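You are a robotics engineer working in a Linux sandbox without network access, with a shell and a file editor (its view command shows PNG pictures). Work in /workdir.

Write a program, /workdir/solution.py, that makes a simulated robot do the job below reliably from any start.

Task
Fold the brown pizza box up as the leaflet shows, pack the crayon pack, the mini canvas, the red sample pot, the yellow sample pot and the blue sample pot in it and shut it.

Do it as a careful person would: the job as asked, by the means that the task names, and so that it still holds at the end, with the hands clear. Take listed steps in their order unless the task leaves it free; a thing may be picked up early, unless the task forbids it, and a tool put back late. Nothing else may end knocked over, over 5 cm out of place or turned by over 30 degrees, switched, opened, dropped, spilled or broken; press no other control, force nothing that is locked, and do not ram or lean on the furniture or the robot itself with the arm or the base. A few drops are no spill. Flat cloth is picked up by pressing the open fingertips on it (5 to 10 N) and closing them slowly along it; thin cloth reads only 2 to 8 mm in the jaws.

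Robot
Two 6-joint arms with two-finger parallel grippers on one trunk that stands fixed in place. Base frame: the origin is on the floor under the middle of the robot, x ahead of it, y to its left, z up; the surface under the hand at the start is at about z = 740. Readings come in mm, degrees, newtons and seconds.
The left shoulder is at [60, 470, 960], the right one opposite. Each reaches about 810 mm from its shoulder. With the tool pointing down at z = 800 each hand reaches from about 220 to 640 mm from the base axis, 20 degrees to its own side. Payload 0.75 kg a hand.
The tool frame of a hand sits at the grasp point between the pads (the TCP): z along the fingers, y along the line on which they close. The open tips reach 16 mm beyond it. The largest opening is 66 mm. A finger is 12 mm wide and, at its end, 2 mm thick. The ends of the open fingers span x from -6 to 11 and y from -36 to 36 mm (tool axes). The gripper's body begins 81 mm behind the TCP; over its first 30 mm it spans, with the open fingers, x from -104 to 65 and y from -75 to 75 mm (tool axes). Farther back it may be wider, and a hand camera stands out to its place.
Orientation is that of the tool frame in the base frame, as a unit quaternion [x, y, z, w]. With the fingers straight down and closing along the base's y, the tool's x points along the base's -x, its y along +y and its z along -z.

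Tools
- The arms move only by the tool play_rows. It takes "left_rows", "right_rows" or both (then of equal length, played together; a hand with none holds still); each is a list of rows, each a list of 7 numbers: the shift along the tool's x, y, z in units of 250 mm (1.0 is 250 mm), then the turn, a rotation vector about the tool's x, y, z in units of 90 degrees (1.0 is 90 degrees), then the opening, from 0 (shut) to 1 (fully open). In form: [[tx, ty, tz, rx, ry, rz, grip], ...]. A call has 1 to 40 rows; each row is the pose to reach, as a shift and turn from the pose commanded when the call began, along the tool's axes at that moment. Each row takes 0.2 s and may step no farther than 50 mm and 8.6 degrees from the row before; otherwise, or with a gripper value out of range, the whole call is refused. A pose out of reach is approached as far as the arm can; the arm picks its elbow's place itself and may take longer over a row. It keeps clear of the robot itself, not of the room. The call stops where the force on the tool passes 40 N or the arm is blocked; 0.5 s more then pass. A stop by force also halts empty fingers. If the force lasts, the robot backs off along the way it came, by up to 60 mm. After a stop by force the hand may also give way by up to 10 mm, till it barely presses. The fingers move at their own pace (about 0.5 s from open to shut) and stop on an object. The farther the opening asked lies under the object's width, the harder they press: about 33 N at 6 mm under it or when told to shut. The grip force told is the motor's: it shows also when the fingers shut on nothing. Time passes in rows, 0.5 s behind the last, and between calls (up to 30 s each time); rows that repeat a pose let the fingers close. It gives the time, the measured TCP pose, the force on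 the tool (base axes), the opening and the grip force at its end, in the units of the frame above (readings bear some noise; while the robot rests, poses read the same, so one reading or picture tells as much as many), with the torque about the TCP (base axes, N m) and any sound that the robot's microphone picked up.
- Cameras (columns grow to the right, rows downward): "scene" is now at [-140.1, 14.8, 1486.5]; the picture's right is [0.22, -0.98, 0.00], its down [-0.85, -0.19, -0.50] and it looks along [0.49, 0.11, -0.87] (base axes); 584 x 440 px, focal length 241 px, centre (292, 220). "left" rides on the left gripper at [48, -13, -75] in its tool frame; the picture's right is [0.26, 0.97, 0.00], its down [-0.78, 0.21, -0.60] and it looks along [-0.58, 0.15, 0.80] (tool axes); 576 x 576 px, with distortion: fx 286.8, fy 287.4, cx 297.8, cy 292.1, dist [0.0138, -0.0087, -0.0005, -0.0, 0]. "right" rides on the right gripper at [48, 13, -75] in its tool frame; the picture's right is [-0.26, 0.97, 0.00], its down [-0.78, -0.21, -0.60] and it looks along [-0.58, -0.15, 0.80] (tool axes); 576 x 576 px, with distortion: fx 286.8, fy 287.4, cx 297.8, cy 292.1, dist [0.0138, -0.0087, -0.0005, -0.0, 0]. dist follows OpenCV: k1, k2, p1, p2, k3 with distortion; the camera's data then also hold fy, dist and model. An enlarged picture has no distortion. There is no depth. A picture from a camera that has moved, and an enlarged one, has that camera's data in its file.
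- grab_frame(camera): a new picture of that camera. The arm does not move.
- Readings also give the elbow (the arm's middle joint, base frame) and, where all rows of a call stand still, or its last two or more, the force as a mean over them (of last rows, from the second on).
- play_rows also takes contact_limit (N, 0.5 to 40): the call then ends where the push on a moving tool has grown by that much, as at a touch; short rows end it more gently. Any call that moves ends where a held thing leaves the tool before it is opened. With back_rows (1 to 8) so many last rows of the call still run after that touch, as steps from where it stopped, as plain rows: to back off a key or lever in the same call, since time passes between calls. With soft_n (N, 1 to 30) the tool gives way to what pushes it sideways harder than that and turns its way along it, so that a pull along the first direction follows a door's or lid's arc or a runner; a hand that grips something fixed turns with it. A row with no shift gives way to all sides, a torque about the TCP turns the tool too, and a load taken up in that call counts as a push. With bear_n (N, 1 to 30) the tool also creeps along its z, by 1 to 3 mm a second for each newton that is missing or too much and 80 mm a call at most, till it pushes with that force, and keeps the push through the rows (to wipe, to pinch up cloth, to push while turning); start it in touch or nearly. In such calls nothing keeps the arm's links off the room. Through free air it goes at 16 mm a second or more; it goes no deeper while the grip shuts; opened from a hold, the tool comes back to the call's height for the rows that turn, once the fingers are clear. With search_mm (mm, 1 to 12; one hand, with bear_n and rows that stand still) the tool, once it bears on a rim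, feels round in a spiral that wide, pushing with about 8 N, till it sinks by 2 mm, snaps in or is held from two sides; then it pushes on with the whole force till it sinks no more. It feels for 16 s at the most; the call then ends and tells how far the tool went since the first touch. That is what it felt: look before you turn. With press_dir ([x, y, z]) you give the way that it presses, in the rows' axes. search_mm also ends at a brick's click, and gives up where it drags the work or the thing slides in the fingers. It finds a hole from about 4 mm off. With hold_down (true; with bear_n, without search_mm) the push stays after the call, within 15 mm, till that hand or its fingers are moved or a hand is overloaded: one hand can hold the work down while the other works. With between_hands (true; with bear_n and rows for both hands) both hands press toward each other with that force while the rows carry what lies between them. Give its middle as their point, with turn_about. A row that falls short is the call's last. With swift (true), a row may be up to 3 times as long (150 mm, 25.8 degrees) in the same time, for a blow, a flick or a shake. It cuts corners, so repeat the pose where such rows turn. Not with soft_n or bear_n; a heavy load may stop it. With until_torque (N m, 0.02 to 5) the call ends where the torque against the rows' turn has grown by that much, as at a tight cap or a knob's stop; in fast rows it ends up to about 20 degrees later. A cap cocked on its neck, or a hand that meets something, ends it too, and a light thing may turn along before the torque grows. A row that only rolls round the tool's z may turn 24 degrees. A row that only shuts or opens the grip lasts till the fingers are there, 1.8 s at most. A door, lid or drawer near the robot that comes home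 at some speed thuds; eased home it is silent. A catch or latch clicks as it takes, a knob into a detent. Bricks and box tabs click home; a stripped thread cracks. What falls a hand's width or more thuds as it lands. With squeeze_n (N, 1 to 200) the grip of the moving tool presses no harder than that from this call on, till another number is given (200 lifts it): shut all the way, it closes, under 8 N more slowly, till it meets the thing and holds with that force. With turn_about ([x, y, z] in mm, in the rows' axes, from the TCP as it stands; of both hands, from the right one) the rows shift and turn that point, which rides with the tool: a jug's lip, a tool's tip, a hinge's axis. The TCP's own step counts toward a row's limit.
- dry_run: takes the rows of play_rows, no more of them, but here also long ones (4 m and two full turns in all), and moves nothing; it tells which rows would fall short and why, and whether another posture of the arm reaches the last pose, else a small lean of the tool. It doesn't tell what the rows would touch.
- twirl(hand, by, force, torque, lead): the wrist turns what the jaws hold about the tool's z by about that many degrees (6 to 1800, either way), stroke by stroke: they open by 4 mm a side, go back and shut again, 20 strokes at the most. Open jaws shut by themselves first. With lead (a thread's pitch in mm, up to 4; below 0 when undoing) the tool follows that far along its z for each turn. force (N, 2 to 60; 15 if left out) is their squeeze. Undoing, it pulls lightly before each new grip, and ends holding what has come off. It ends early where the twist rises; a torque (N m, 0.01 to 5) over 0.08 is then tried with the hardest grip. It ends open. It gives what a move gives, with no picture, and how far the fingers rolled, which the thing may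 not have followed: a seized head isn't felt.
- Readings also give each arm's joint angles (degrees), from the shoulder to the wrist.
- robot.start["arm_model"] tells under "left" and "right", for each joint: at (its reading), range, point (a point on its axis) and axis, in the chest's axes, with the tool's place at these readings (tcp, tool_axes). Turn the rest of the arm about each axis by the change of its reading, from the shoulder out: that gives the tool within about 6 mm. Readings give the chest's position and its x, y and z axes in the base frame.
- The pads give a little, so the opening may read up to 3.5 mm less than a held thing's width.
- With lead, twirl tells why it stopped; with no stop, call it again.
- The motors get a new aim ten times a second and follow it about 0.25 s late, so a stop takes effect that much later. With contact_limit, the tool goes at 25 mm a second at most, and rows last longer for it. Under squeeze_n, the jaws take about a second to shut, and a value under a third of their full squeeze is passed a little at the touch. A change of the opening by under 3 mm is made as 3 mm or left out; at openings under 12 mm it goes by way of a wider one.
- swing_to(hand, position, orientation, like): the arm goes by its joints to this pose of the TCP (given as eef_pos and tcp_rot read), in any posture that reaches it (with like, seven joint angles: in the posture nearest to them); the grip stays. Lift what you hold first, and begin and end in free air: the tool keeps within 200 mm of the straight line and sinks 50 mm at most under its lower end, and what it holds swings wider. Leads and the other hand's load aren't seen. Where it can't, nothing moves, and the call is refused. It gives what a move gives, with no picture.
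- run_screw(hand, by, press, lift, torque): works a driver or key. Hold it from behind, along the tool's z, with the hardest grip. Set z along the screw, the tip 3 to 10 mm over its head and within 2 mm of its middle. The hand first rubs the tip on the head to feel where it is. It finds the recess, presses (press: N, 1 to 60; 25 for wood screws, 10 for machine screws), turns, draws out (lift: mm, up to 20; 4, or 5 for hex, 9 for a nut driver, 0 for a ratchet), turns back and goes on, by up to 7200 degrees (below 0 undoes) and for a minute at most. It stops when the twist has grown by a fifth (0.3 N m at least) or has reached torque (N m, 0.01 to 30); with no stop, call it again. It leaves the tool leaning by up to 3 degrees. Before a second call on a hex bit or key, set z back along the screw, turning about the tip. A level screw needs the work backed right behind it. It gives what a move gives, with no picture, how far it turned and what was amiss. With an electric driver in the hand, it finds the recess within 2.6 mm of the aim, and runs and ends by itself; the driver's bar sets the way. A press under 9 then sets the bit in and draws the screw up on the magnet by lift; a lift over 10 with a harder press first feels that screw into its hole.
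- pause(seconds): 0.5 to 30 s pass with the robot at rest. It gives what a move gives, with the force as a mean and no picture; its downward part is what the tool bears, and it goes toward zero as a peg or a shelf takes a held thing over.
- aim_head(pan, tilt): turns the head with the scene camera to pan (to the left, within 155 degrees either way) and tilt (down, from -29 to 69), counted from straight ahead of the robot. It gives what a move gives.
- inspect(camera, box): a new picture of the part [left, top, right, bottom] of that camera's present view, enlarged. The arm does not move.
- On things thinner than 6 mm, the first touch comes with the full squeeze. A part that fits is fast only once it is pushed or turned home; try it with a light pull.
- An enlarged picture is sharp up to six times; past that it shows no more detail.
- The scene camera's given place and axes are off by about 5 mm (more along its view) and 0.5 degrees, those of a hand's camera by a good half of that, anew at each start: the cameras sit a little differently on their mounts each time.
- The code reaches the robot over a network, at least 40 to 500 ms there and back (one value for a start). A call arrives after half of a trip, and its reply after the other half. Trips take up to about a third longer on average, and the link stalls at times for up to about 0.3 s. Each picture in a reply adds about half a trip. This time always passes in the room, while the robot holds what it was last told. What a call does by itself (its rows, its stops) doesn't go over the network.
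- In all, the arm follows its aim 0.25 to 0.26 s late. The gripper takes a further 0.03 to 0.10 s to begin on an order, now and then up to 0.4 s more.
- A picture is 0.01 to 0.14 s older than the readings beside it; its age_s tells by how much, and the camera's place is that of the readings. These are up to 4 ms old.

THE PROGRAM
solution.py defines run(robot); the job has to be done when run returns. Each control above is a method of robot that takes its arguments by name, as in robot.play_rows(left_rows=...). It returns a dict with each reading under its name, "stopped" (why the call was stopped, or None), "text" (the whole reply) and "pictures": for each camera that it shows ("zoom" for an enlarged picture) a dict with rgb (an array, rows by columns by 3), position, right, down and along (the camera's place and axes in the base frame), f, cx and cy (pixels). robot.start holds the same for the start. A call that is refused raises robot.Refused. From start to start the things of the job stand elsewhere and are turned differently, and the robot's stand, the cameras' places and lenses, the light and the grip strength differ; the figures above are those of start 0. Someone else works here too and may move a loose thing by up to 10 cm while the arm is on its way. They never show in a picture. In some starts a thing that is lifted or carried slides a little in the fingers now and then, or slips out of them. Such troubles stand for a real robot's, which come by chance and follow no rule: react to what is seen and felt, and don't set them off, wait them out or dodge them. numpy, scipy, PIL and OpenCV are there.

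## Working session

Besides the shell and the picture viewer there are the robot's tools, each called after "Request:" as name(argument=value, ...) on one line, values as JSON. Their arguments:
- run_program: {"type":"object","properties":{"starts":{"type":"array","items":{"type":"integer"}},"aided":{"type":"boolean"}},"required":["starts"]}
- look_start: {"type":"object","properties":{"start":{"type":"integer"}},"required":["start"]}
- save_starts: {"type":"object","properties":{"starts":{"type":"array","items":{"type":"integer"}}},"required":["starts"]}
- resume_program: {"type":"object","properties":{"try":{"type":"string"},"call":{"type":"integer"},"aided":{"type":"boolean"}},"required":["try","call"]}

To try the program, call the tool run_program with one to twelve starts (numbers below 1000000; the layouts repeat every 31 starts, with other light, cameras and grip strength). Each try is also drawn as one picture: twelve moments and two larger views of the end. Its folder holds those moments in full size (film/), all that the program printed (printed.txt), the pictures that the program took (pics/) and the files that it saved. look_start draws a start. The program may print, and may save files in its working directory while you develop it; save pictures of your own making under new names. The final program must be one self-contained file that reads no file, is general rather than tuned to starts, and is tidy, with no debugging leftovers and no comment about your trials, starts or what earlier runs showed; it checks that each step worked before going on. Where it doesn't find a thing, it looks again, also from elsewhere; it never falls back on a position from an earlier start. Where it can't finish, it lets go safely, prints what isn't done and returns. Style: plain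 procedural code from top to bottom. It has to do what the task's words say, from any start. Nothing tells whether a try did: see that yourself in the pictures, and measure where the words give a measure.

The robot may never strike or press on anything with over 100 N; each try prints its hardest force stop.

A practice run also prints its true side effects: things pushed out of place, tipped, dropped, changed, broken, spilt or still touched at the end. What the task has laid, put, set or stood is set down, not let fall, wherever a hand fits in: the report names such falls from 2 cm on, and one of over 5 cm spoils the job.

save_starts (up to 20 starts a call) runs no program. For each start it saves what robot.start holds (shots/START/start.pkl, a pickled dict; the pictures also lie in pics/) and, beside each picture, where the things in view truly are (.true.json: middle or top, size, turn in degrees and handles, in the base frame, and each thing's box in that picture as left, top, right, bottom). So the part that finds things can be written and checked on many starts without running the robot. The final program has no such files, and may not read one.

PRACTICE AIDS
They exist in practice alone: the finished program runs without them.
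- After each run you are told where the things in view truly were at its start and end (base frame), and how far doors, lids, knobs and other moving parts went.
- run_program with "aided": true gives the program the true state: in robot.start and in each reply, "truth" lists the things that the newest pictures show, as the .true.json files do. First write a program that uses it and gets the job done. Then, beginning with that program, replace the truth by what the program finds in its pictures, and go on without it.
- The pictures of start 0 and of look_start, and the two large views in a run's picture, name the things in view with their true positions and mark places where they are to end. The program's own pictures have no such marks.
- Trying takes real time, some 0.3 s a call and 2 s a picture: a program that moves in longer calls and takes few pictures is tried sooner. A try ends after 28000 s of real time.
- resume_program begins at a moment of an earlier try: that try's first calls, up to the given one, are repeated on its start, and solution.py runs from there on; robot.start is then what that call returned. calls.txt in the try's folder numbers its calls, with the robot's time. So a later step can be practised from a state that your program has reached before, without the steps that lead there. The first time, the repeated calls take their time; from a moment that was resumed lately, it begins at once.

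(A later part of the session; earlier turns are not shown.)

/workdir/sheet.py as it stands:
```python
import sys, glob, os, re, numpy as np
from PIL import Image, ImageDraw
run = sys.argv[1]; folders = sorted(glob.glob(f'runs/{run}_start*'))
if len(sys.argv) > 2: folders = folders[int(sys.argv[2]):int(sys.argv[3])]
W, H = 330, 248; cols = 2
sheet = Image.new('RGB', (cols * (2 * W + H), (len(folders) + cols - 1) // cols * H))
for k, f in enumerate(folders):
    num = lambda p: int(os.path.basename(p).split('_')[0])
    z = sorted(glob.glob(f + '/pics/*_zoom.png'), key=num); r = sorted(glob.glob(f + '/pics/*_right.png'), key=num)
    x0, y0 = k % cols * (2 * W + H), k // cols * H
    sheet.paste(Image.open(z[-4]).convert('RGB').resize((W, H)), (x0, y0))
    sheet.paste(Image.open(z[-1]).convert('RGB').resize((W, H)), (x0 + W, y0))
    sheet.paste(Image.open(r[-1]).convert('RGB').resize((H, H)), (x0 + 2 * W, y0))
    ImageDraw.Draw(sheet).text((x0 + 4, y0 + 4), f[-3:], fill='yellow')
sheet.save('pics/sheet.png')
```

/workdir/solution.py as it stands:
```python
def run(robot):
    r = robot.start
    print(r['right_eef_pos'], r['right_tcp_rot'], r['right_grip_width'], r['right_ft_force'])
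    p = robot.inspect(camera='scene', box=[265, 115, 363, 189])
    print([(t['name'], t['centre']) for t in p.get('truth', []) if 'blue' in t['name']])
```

Request:
resume_program(try="123_start247", call=538, aided=true)

```text
start 247: the program ran to its end; ended at 1163 s after 1 calls; force stops 0; side effects: none; picture: runs/125_start247/film.png
truly, at the start (base frame, mm): brown pizza box middle [385.0, 145.0, 741.0], turned 29.0 degrees; crayon pack middle [385.0, -145.0, 748.0], turned 25.0 degrees; brown pizza box inside top [384.0, 146.0, 742.0], turned 29.0 degrees; mini canvas middle [258.0, -162.0, 748.0], turned -46.0 degrees; red sample pot middle [496.0, -133.0, 749.0], turned 71.0 degrees; yellow sample pot middle [570.0, -135.0, 749.0], turned 129.0 degrees; blue sample pot middle [687.0, -158.0, 749.0], turned -102.0 degrees; brown pizza box left side middle [282.0, 87.0, 741.0], turned to 0.0 degrees (shut 90.0, open 0.0); brown pizza box left front ear middle [342.0, -19.0, 741.0], turned to -0.0 degrees (shut 90.0, open 0.0); brown pizza box back wall middle [326.0, 250.0, 741.0], turned to -0.0 degrees (shut 90.0, open 0.0); brown pizza box left back ear middle [224.0, 192.0, 741.0], turned to 0.0 degrees (shut 90.0, open 0.0); brown pizza box front wall middle [444.0, 39.0, 741.0], turned to -0.0 degrees (shut 90.0, open 0.0); brown pizza box inner wall middle [471.0, -10.0, 741.0], turned to -0.0 degrees (shut 90.0, open 0.0); brown pizza box wall top middle [457.0, 14.0, 741.0], turned to -0.0 degrees (shut 90.0, open 0.0); brown pizza box right side middle [487.0, 202.0, 741.0], turned to 0.0 degrees (shut 90.0, open 0.0); brown pizza box right back ear middle [428.0, 306.0, 741.0], turned to 0.0 degrees (shut 90.0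, open 0.0)
truly, at the end (base frame, mm): brown pizza box middle [388.0, -50.0, 741.0], turned 0.0 degrees; crayon pack middle [366.0, -82.0, 750.0], turned 90.0 degrees; brown pizza box inside top [388.0, -49.0, 742.0], turned 0.0 degrees; mini canvas middle [353.0, -13.0, 750.0], turned 89.0 degrees; red sample pot middle [440.0, -93.0, 751.0], turned 26.0 degrees; yellow sample pot middle [444.0, -43.0, 751.0], turned 99.0 degrees; blue sample pot middle [745.0, -139.0, 749.0], turned -94.0 degrees; brown pizza box right side middle [479.0, -50.0, 767.0], turned to 89.5 degrees (shut 90.0, open 0.0); brown pizza box inner wall middle [388.0, -140.0, 767.0], turned to 88.6 degrees (shut 90.0, open 0.0); brown pizza box wall top middle [388.0, -143.0, 793.0], turned to 90.6 degrees (shut 90.0, open 0.0); brown pizza box lid flap middle [388.0, 259.0, 862.0], turned to 59.5 degrees (shut 90.0, open 0.0); box leaflet middle [694.0, 182.0, 873.0], turned -90.0 degrees; brown pizza box back wall middle [388.0, 68.0, 753.0], turned to 26.5 degrees (shut 90.0, open 0.0); brown pizza box right lid wing middle [473.0, 169.0, 823.0], turned to 95.2 degrees (shut 90.0, open 0.0); brown pizza box left side middle [297.0, -50.0, 767.0], turned to 89.7 degrees (shut 90.0, open 0.0); brown pizza box left lid wing middle [300.0, 169.0, 823.0], turned to 89.8 degrees (shut 90.0, open 0.0)
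truly, parts that move: brown pizza box left side turns from 90 (shut) to 0 (open) degrees: 0 at the start, 0 to 89.7 on the way, 89.7 at the end; brown pizza box left front ear turns from 90 (shut) to 0 (open) degrees: -0 at the start, -0 to -0 on the way, -0 at the end; brown pizza box back wall turns from 90 (shut) to 0 (open) degrees: -0 at the start, -0 to 26.5 on the way, 26.5 at the end; brown pizza box left back ear turns from 90 (shut) to 0 (open) degrees: 0 at the start, 0 to 0 on the way, 0 at the end; brown pizza box front wall turns from 90 (shut) to 0 (open) degrees: -0 at the start, -0 to -0 on the way, -0 at the end; brown pizza box inner wall turns from 90 (shut) to 0 (open) degrees: -0 at the start, -0 to 88.6 on the way, 88.6 at the end; brown pizza box wall top turns from 90 (shut) to 0 (open) degrees: -0 at the start, -0 to 90.6 on the way, 90.6 at the end; brown pizza box right side turns from 90 (shut) to 0 (open) degrees: 0 at the start, 0 to 89.5 on the way, 89.5 at the end
[683.5, -164.4, 759.5] [-0.24, 0.905, 0.092, 0.338] 47.1 [5.8, 3.1, -1.3]
[('blue sample pot', [745.0, -139.0, 749.0])]
```

```bash
cd /workdir && cp old/final_122.py solution.py && wc -l solution.py && python3 sheet.py 123 && cat src/f_look.py
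```

```text
2248 solution.py


# ---------------------------------------------------------------- finding the blank, calibration

def find_blank():
    """Find the flat blank with the scene camera. Gives an enlarged view of it."""
    for attempt in range(3):
        S['whole'] = grab('scene')
        S['box'] = search_card(S['whole'], dict(x=400., y=100., yaw=0.), range(-180, 180, 4))
        view = enlarge(np.concatenate(card_shapes(S['box'])))
        S['box'] = search_card(view, S['box'], range(-4, 5), 25, 0.8)
        view['match'] = match_freely(view, S['box'], (10, 6, 3, 3))
        if view['match']:
            return view
        call('aim_head', pan=30 * attempt - 15, tilt=52)
    raise GiveUp('the flat box is not to be seen')


def find_room():
    """Find the leaflet and the table's edges."""
    for attempt in range(3):
        view = enlarge(block((230, 760), (-400, 800), (TABLE,)), 20 * attempt)
        S['table'], S['leaflet'] = find_table(view), find_leaflet(view)
        log('room', S['table'], S['leaflet'])
        if S['leaflet'] is not None:
            return
    raise GiveUp('the leaflet is not to be seen')


def viewpoints(hand):
    """Poses, as unlike each other as may be, from which the hand's camera sees much of the blank."""
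    random, clearance, found = np.random.default_rng(0), clearance_for(hand), []
    for _ in range(3000):
        p = vec(random.uniform(280, 480), S['box']['y'] + random.uniform(-350, 300), TABLE + random.uniform(130, 260))
        target = at_box((random.uniform(-60, 60), random.uniform(-80, 200), 0))
        R = frame(target - p, rz(random.uniform(0, 360)) @ U) @ ry(15)
        q = inverse(hand, p, R)
        if joint_room(q) > 10 and reach_left(hand, p, R) > 0 and q[4] > 15 and abs(q[3]) < 60 and abs(q[5]) < 125 and R[2, 2] < -0.6:
            points = arm_points(hand, q, 66)
            if points[:, 2].min() > TABLE + 95 and clearance(points, 50) == 50:
                found.append(q)
        if len(found) == 80:
            break
    chosen = found[:1]
    while len(chosen) < min(12, len(found)):
        chosen.append(max(found, key=lambda q: min(norm((q - c) * [2, 2, 2, 1, 1, 0.6]) for c in chosen)))
    return sorted(chosen[:8], key=lambda q: q[5]) + chosen[8:]


def match_from_hand(view):
    """Match the blank in a picture from a hand whose pose may be far off."""
    box = S['box']
    seen = search_card(view, box, range(-10, 11, 2), 70, 2.5)
    swing = rz(box['yaw'] - seen['yaw'])
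    view['R'], view['t'] = swing @ view['R'], swing @ (view['t'] - [seen['x'], seen['y'], 0]) + [box['x'], box['y'], 0]
    view['match'] = match_freely(view, box, (20, 14, 9, 6, 3, 3))
    return view['match']


def adjust(views):
    """Fit the blank's place, the cameras' mounts and the joints' offsets to all views at once."""
    cameras = ('scene',) + HANDS

    def unpack(x):
        return dict(zip(POSE, x)), dict(zip(HANDS, x[3:15].reshape(2, 6))), dict(zip(cameras, x[15:].reshape(3, 6)))

    def residuals(x):
        box, offset, mount = unpack(x)
        points = rim_in_place(box)[0]
        for view in views:
            locate(view, offset, mount)
        return np.concatenate([misfit(view, points, view['match']) * (3 if view['camera'] == 'scene' else 1) for view in views])
    x = np.concatenate([[S['box'][k] for k in POSE]] + [S['offset'][h] for h in HANDS] + [S['mount'][c] for c in cameras])
    prior = np.r_[x[:3], np.zeros(30)]
    spread = np.r_[50, 50, 10, [2.] * 12, [0.4] * 3, [5.] * 3, ([0.25] * 3 + [3.] * 3) * 2]
    for scale in (30, 5, 2, 1.5):
        x, _, r = solve(residuals, x, prior, spread, scale, 2)
    before = S['offset']
    S['box'], S['offset'], S['mount'] = unpack(x)
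    for h in HANDS:
        S['aim'][h] = S['aim'][h] + S['offset'][h] - before[h]
    return np.median(abs(r))


def calibrate():
    """Learn where the hands and cameras truly are from pictures of the flat blank."""
    views = [find_blank()]
    find_room()
    for hand in HANDS:
        good = 0
        for q in viewpoints(hand):
            travel(hand, *forward(hand, q))
            view = grab(hand)
            if match_from_hand(view):
                views.append(view)
                good += 1
                if good in (1, 3):
                    adjust(views)
            log('view', hand, view['expected'], view['match'] and len(view['match'][0]))
            if good == 8:
                break
        park(hand)
        if good < 4:
            raise Hitch('the %s camera does not show the flat box where it was' % hand)
    error = adjust(views)
    last = enlarge(np.concatenate(card_shapes(S['box'])))
    still = (abs(misfit(last, rim_in_place(S['box'])[0], match_edges(last, S['box'], 4))) < 1).sum() / max(1, last['expected'])
    log('calibrated', error, still, S['box'], S['offset'], S['mount'])
    if error > 1.2 or still < 0.7:
        raise Hitch('the cameras do not agree on where the box lies')
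    find_room()


# ---------------------------------------------------------------- looking at the work

def observe(*loose, hand=None):
    """Measure the box's place and the angles of the loose creases anew. Gives how far the box has moved."""
    before = S['box']
    for attempt in range(3):
        views = [enlarge(np.concatenate(card_shapes(before)), 25 + 60 * attempt)] + ([grab(hand)] if hand else [])
        for stray in (0, 30, 140):
            box, share, _ = measure_box(views, before, loose, stray)
            note(before, box, loose, share, stray)
            if share > 0.55:
                S['box'] = box
                return max(np.hypot(box['x'] - before['x'], box['y'] - before['y']), 3 * abs(box['yaw'] - before['yaw']))
        if attempt:
            for h in HANDS:
                park(h)
            hand = None
    raise GiveUp('the box is not to be made out')


def lookouts():
    """Poses from which the hands' cameras look over the table, part by part."""
    for hand, ys in (('right', (-220, -20)), ('left', (180, 400))):
        for y in ys:
            for x in (330, 450):
                ahead = unit((vec(x, y, 0) - shoulder(hand)) * [1, 1, 0])
                yield hand, vec(x, y, TABLE + 210) - S['random'].uniform(60, 130) * ahead, frame(-UP, np.cross(UP, ahead))


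def seek(names):
    """Find things with the scene camera, and what it does not show with the hands' cameras."""
    def look_in(view, middle, within):
        for name in names:
            if name not in S['things']:
                place = spot(view, name, middle, within, 0, list(S['things'].items()))
                if place is not None:
                    S['things'][name] = place
        return all(name in S['things'] for name in names)
    if not names:
        return
    for name in names:
        S['things'].pop(name, None)
    for y in S['table'][1] + vec(230, 650):
        if look_in(enlarge([vec(470, y, TABLE)], 250), (470, y), 270):
            return
    for hand, p, R in lookouts():
        park(HANDS[hand == 'left'])
        lift_off(hand)
        travel(hand, p, R, 66)
        if look_in(grab(hand), p - 90 * R[:, 0], 230):
            return
```

View /workdir/pics/sheet.png

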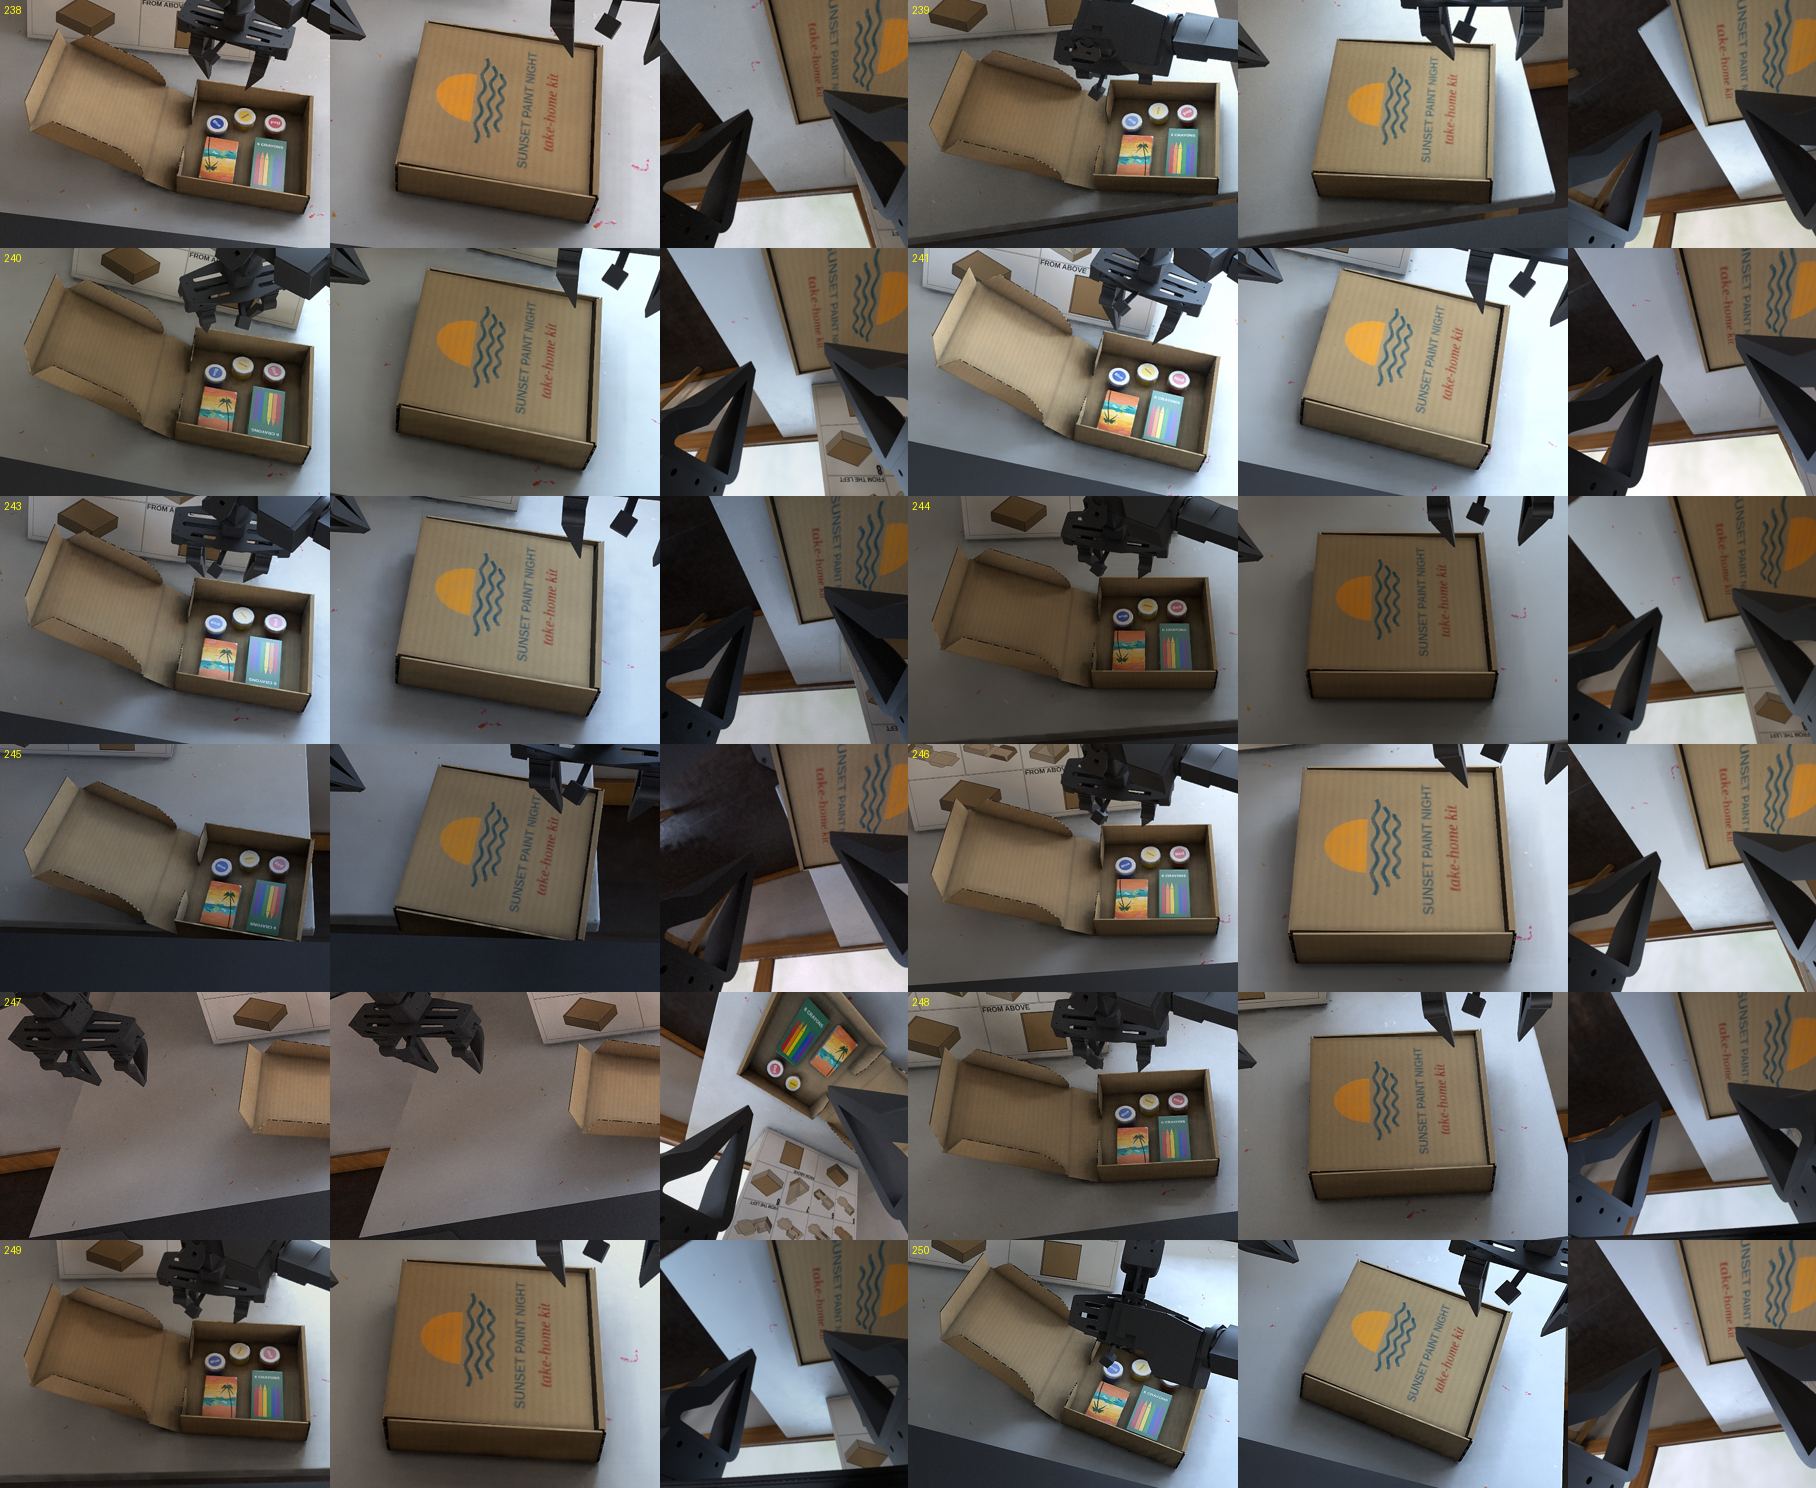

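```bash
cd /workdir && cat src/h_carry.py && cat src/j_main.py
```

```text
# ---------------------------------------------------------------- handling the things

SPOTS = {'crayon pack': (-27, -36), 'mini canvas': (-34, 38),
         'red sample pot': (52, -42), 'yellow sample pot': (54, 8), 'blue sample pot': (30, 50)}
TILTS = (0, 12, 24, 34, 42, 48)
ALL_ROUND = np.arange(0, 360, 15)


def hold_of(yaw, tilt, along=0., roll=0.):
    """A way to hold a thing: the tool's axes and, as a fourth column, the TCP's place from the middle of the thing's foot."""
    R = ry(roll) @ frame(-UP, U) @ ry(-tilt)
    return rz(yaw) @ np.c_[R, vec(0, along, 10 + abs(roll) / 4) - R @ vec(3, 0, 11)]


def grasp_pose(place, hold, height=0., gap=None):
    """The pose whose pads are about a thing at this place, or so much higher."""
    return vec(place[0], place[1], TABLE + height) + hold[:, 3], hold[:, :3], gap


def headroom(place):
    """How far above a place the hand comes and goes."""
    return 65 if abs(in_box(vec(*place[:2], TABLE))).max() < 91 else 42


def room_at(hand, place, hold, height, gap, clearance):
    """How clear the hand is there and above it; below zero where it cannot go."""
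    least = 15.
    for rise in (0, 22, headroom(place)):
        p, R, _ = grasp_pose(place, hold, height + rise)
        q = inverse(hand, p, R)
        if reach_left(hand, p, R) < 0 or joint_room(q) < 4 or q[4] < 8:
            return -1.
        points = arm_points(hand, q, gap)
        least = min(least, clearance(points, 15), points[2 * len(FINGER_SKIN):, 2].min() - TABLE)
    return least


def best_hold(hand, place, holds, height, gap, clearance, least=5.):
    """The hold that has the most room at a place, or None."""
    best = -np.inf, None
    for hold in holds:
        room = room_at(hand, place, hold, height, gap, clearance)
        if room >= least:
            merit = room - 0.03 * abs(inverse(hand, *grasp_pose(place, hold, height)[:2])[5])
            best = max(best, (merit, hold), key=lambda pair: pair[0])
    return best[1]


def styles_of(name):
    """The hand's tilts, its shifts along a thing and its rolls, the plainest first."""
    end = THINGS[name]['size'][1] / 2 - 16
    rolls, alongs = ((0,), (0,)) if is_round(name) else ((0, -10, 10), (0, -end, end))
    return [(tilt, along, roll) for roll in rolls for along in alongs for tilt in TILTS if not roll or tilt < 20]


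def hold_on(hand, name, place, style, play_room, clearance, least=4.):
    holds = [hold_of(yaw, *style) for yaw in (ALL_ROUND if is_round(name) else (place[2], place[2] + 180))]
    return best_hold(hand, place, holds, 0, THINGS[name]['size'][0] + play_room, clearance, least)


def can_grip(name, place, plainly=False):
    clearances = {hand: clearance_for(hand, name) for hand in HANDS[::-1]}
    styles = styles_of(name)[:4 if plainly else None]
    return any(hold_on(hand, name, place, style, 13, clearances[hand]) is not None for hand in clearances for style in styles)


def plan_carry(name, start, places):
    """The hand, its holds for taking and for setting down, and the first of the places that it can serve."""
    for styles in (styles_of(name)[:len(TILTS)], styles_of(name)[len(TILTS):]):
        for hand in HANDS[::-1] if styles else ():
            clearance = clearance_for(hand, name)
            takes = [(style, hold_on(hand, name, start, style, 13, clearance)) for style in styles]
            takes = [(style, take) for style, take in takes if take is not None]
            for place in itertools.islice(places(hand), 40) if takes else ():
                for style, take in takes:
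                    put = hold_on(hand, name, place, style, 8, clearance, 3)
                    if put is not None:
                        return hand, take, put, place


def outline_of(name, place):
    points = thing_points(name, place)
    return points[points[:, 2] < TABLE + 1]


def fingers_at(name, place):
    """The room that the fingers take beside a thing, up to the height of the box's walls."""
    width = 10 if is_round(name) else THINGS[name]['size'][0] / 2
    return block((-width - 24, width + 24), (-22, 0, 22), (0,)) @ rz(place[2]).T + [place[0], place[1], TABLE]


def gap_to_others(name, place):
    points = outline_of(name, place)
    return min([distance_to(other, at, points).min() for other, at in S['things'].items() if other != name] + [99.])


def is_packed(name):
    return name in S['things'] and 'inner' in S['box'] and abs(in_box(outline_of(name, S['things'][name]))[:, :2]).max() < 82


def loose_things():
    return [name for name in THINGS if name in S['things'] and not is_packed(name)]


def refresh_things():
    """Bring the places of the things on the table up to date, as far as the scene camera shows them."""
    seek([name for name in THINGS if name not in S['things']])
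    names = loose_things()
    if names:
        view = enlarge([vec(*S['things'][name][:2], TABLE) for name in names], 130)
        for name in names:
            others = [pair for pair in S['things'].items() if pair[0] != name]
            for within in (20, 130):
                place = spot(view, name, S['things'][name], within, 0, others)
                if place is not None:
                    S['things'][name] = place
                    break


def look_again(hand, name):
    """Look at a thing from the hand over it. Gives how far it is from where it was thought to be."""
    before = S['things'][name]
    view, others = grab(hand), [pair for pair in S['things'].items() if pair[0] != name]
    for within in (20, 130):
        place = spot(view, name, before, within, CARD * is_packed(name), others)
        if place is not None:
            S['things'][name] = place
            break
    else:
        seek([name])
        return 99.
    turned = 0 if is_round(name) else wrap(2 * (place[2] - before[2])) / 2
    S['things'][name][2] = before[2] + turned
    return max(norm(place[:2] - before[:2]), abs(turned))


def lower(hand, place, hold, floor, over):
    travel(hand, *grasp_pose(place, hold, over))
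    move(hand, grasp_pose(place, hold, floor + 15), step=12)
    move(hand, grasp_pose(place, hold, floor - 0.5) + (-UP,), step=5)
    st(hand, 'put')


def release(hand, name, place, hold):
    S['load'], S['things'][name] = None, vec(*place)
    move(hand, aim(hand) + (THINGS[name]['size'][0] + 8,))
    move(hand, grasp_pose(place, hold, 25), step=10, rest=False)
    move(hand, grasp_pose(place, hold, headroom(place)))


def carry(name, places, floor=0., over=25.):
    """Take a thing and set it down at the first of the places that can be served. Gives False if none can."""
    width = THINGS[name]['size'][0]
    for hand in HANDS:
        lift_off(hand)
    for _ in range(4):
        plan = plan_carry(name, S['things'][name], places)
        if plan is None:
            return False
        hand, take, put, place = plan
        before = S['things'][name]
        park(HANDS[hand == 'left'])
        travel(hand, *grasp_pose(before, take, headroom(before), 66))
        if look_again(hand, name) < 8:
            break
        if name not in S['things']:
            return True
    else:
        raise Hitch('the %s is not where it is looked for' % name)
    here = S['things'][name]
    take = rz(here[2] - before[2]) @ take
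    move(hand, grasp_pose(here, take, 25, width + 13))
    steer(hand, grasp_pose(here, take, 0, width + 13) + (np.zeros(3),), 4)
    height = pose(hand)[0][2] - grasp_pose(here, take)[0][2]
    if height < 5:
        move(hand, grasp_pose(here, take, 0, 0), squeeze_n=12)
    log('take', name, hand, 'height', height, 'width', opening(hand), 'tilt', np.degrees(np.arccos(-take[2, 2])), 'off', norm((take[:, 3] + take[:, :3] @ vec(3, 0, 11))[:2]), 'to', place)
    if abs(opening(hand) - width) > 5:
        del S['things'][name]
        raise Hitch('the %s is not in the fingers' % name)
    S['stowed'].discard(name)
    p, R = pose(hand)
    rise = 65 if is_packed(name) else 25
    S['load'] = (thing_points(name, S['things'].pop(name)) - p) @ R
    try:
        move(hand, grasp_pose(here, take, rise), step=10)
        lower(hand, place, put, floor + height, over)
    except Hitch:
        if abs(opening(hand) - width) < 5:
            lower(hand, here, take, height, rise)
            release(hand, name, here, take)
        raise
    if abs(opening(hand) - width) > 5:
        raise Hitch('the %s has slipped from the fingers' % name)
    release(hand, name, place, put)
    S['stowed'].add(name)
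    look_again(hand, name)
    return True


def on_table(points, margin):
    near, right, left = S['table']
    low, high = points.min(0) - margin, points.max(0) + margin
    return (near < low[0] and high[0] < S['leaflet'][0] + LEAFLET['size'][0] and right < low[1] and high[1] < left
            and off_leaflet(points).min() > margin)


def table_grid():
    return block(np.arange(250, 700, 12), np.arange(S['table'][1] + 26, S['table'][2] - 25, 12), (TABLE,))


def free_places(name, hand, room):
    """Places on the table within a hand's reach that the box leaves free, the handiest first."""
    grid, half = table_grid(), THINGS[name]['size'][0] / 2
    far, moved = norm((grid - shoulder(hand))[:, :2], axis=1), norm(grid[:, :2] - S['things'][name][:2], axis=1)
    cost = 0.5 * moved + 3 * np.maximum(far - 540, 0) + 2 * np.maximum(280 - grid[:, 0], 0) + 2 * np.clip(half + 50 - room(grid), 0, 50)
    cost[(far < 250) | (far > 665) | (moved < 25) | (room(grid) < half + 12)] = np.inf
    for i in np.argsort(cost)[:np.isfinite(cost).sum()]:
        radial = heading(grid[i] - shoulder(hand)) - 90
        for yaw in (0,) if is_round(name) else (radial, radial - 35, radial + 35, 90):
            place = vec(*grid[i, :2], yaw)
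            points = outline_of(name, place)
            if on_table(points, 12) and gap_to_others(name, place) > 22 and room(points, fingers_at(name, place)).min() > 12:
                yield place


def midway_places(name, hand, onward):
    """Places on the table or on flat card from which the other hand can take a thing on to the onward places."""
    grid, clearance = table_grid()[::3], clearance_for(hand, name)
    far = np.max([norm((grid - shoulder(h))[:, :2], axis=1) for h in HANDS], 0)
    places = [vec(*grid[i, :2], yaw) for i in np.argsort(far) if far[i] < 640 for yaw in ((0,) if is_round(name) else (0, 90))]
    places = (place for place in places if abs(in_box(outline_of(name, place))[:, :2]).max(1).min() > 100
              and on_table(outline_of(name, place), 12) and clearance(thing_points(name, place)) > 22)
    return (place for place in itertools.islice(places, 12) if plan_carry(name, place, lambda h: onward(h) if h != hand else ()))


def bring(name, places, floor=0., over=25.):
    """Carry a thing to one of the places, by way of the other hand if need be."""
    return (carry(name, places, floor, over)
            or carry(name, lambda hand: midway_places(name, hand, places)) and carry(name, places, floor, over))


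def poking_hold(way, yaw, tilt, roll):
    """A hold for the shut fingers that brings their foremost low point, along a way, to a place."""
    hold = hold_of(yaw, tilt, 0, roll)
    points = hand_points(hold[:, 3], hold[:, :3], 0)
    sink = points[:, 2].min() - 5
    hold[:, 3] -= sink * UP + (points[points[:, 2] < sink + 16] @ way).max() * way
    return hold


def push_path(hand, start, end, top, clearance, least):
    """Places, holds and heights that take the shut fingers from one place to another, on a top or else just over the table."""
    places, way = np.linspace(start, end, 6), unit(end - start) * (not top)
    height = top - 7 if top else 0
    leans = [(tilt, last, 0) for tilt in TILTS for last in ((tilt,) if top else (tilt, tilt / 2))] + [(0, 0, -22), (0, 0, 22)]
    for tilt, last, roll in leans:
        for yaw in sorted(ALL_ROUND, key=lambda yaw: abs(wrap(yaw - heading(start - shoulder(hand)) - 90))):
            path = ((at, poking_hold(way, yaw, angle, roll), height) for at, angle in zip(places, np.linspace(tilt, last, 6)))
            path = list(itertools.takewhile(lambda point: room_at(hand, *point, 0, clearance) > least, path))
            if len(path) == 6:
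                return path


def push_plans(name):
    """Ways to slide a thing to where it can be gripped, by its top or, every other time, rather by its side: the hand,
    its path, its push and where the thing will then be."""
    here, size = S['things'][name], THINGS[name]['size']
    manners = np.roll([(0, 6), (7, 4), (3, 1)], -(S['pushes'][name] % 2), 0)
    angles = range(0, 360, 45 if is_round(name) else 90)
    for plainly, (gap, least), length, angle in itertools.product((True, False), manners, (25, 45, 70, 100, 130), angles):
        way = rz(here[2] + angle) @ U
        goal, start = here + length * way, here - (size[angle % 180 > 0] / 2 + gap) * way * bool(gap)
        for hand in HANDS[::-1] if on_table(outline_of(name, goal), -8) and can_grip(name, goal - 8 * way, plainly) else ():
            clearance = clearance_for(hand, name)
            if all(clearance(thing_points(name, at)) > 4 for at in np.linspace(here, goal + 5 * way, 6)[1:]):
                path = push_path(hand, start, start + (gap + length) * way, 0 if gap else size[2], clearance, least)
                if path:
                    yield hand, path, 2 * way - 6 * UP * (not gap), goal


def push_out(name):
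    """Slide a thing that cannot be gripped where it is to where it can. Gives False if there is no way."""
    for hand, path, push, goal in push_plans(name):
        log('push', name, hand, S['things'][name], goal, push, path[0][0], path[0][1][:, 2], path[-1][1][:, 2])
        (start, first, height), (end, last, _) = path[0], path[-1]
        park(HANDS[hand == 'left'])
        travel(hand, *grasp_pose(start, first, height + headroom(start), 0))
        move(hand, grasp_pose(start, first, 22), step=8, squeeze_n=200)
        move(hand, grasp_pose(*path[0]) + (push * UP,), step=5)
        move(hand, *[grasp_pose(*point) + (push,) for point in path[1:]], step=5)
        S['things'][name] = goal
        S['pushes'][name] += 1
        move(hand, grasp_pose(end - 2 * push * [1, 1, 0], last, height + 8), grasp_pose(end, last, height + headroom(end)), step=10)
        park(hand)
        refresh_things()
        return True
    return False


def move_aside(name, *rooms):
    """Take a thing to a place that is free by the first of the rooms that has one."""
    if not can_grip(name, S['things'][name]):
        return push_out(name)
    return any(bring(name, lambda hand: free_places(name, hand, room)) for room in rooms)


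def places_in_box(name):
    """Free places on the box's floor, the thing's own spot first."""
    spots = block(np.arange(-60, 61, 6), np.arange(-60, 61, 6), (0,))
    spots = [vec(*SPOTS[name], 0)] + sorted(spots, key=lambda at: norm(at[:2] - SPOTS[name]))[:25 if not is_round(name) else None]
    places = [vec(*at_box(at)[:2], S['box']['yaw'] + 90) for at in spots]
    return [place for place in places if abs(in_box(outline_of(name, place))[:, :2]).max() < 75 and gap_to_others(name, place) > 5]


# ---------------------------------------------------------------- the job

def pack_one():
    """Pack the next thing that can be packed, or else bring one to hand. What has fallen into the box is set down
    anew, if the fingers can get at it. Gives whether all were in."""
    def places(name):
        return lambda hand: places_in_box(name)
    observe()
    refresh_things()
    for name in THINGS:
        if is_packed(name) and name not in S['stowed']:
            if not carry(name, places(name), CARD, 66):
                S['stowed'].add(name)
            return False
    names = loose_things()
    if not (any(way(name, places(name), CARD, 66) for way in (carry, bring) for name in names)
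            or dislodge(names, room_left_by([('lid', box_place())]))):
        left_out = [name for name in THINGS if not is_packed(name)]
        if left_out:
            raise Hitch('the %s cannot be %s' % (left_out[0], 'taken' if left_out[0] in names else 'found'))
        return True
    return False


def let_go():
    """Lift the hands clear, the one that holds the box down last."""
    S['load'] = None
    for hand in sorted(HANDS, key=lambda hand: hand in S['pinned']):
        try:
            lift_off(hand)
        except Hitch:
            pass


def creases_of(step):
    return dict(roll=('front', 'inner', 'top'), back=('back', 'lid'), lid=('back', 'lid'), pack=()).get(step, (step,))


def insist(step, what, action, *args, tries=12):
    """Do a step till its action reports that it is done. Now and then a next try has the box lie elsewhere."""
    S['step'], failed, trouble = step, 0, None
    for _ in range(tries):
        try:
            if trouble:
                observe(*creases_of(step))
            make_room(step, box_place() if failed % 4 == 3 and step != 'lid' else None)
            log('STEP', step)
            if action(*args):
                return
            failed, trouble = (failed + 1) * (step != 'pack'), None
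        except Hitch as hitch:
            log('HITCH', step, hitch)
            failed, trouble = failed + 1, hitch
            let_go()
    raise GiveUp('%s (%s)' % (what, trouble) if trouble else what)


def get_ready():
    for hand in HANDS:
        S['aim'][hand] = inverse(hand, *PARK[hand])
        settle(hand)
    for _ in range(3):
        try:
            return calibrate()
        except Hitch as hitch:
            log('HITCH', hitch)
            for hand in HANDS:
                park(hand)
    raise GiveUp('the cameras do not agree on where the box lies')


def run(robot):
    begin(robot)
    hook('', robot.start)
    try:
        get_ready()
        for name in ('far side', 'near side'):
            insist(name, 'the %s does not stand' % name, fold, name)
        for name in EARS:
            insist(name, 'the %s is not folded in' % name, fold_ear, name)
        insist('front', 'the front wall does not stand', raise_front)
        insist('roll', 'the front wall is not locked', roll_front)
        for name in ('far wing', 'near wing', 'flap'):
            insist(name, 'the lid\'s %s does not stand' % name, fold, name)
        insist('back', 'the back wall does not come up', raise_back)
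        insist('pack', 'not all things are packed', pack_one, tries=30)
        insist('lid', 'the lid does not stay shut', shut_lid)
        for hand in HANDS:
            park(hand)
        observe('lid')  # dev
        log('DONE')
        print('The box is folded, packed and shut.')
    except (GiveUp, Hitch, robot.Refused, np.linalg.LinAlgError) as trouble:
        log('GAVE UP', trouble)
        let_go()
        print('Stopped: %s. Steps not done: %s.' % (trouble, ', '.join(STEPS[STEPS.index(S['step']):])))
```

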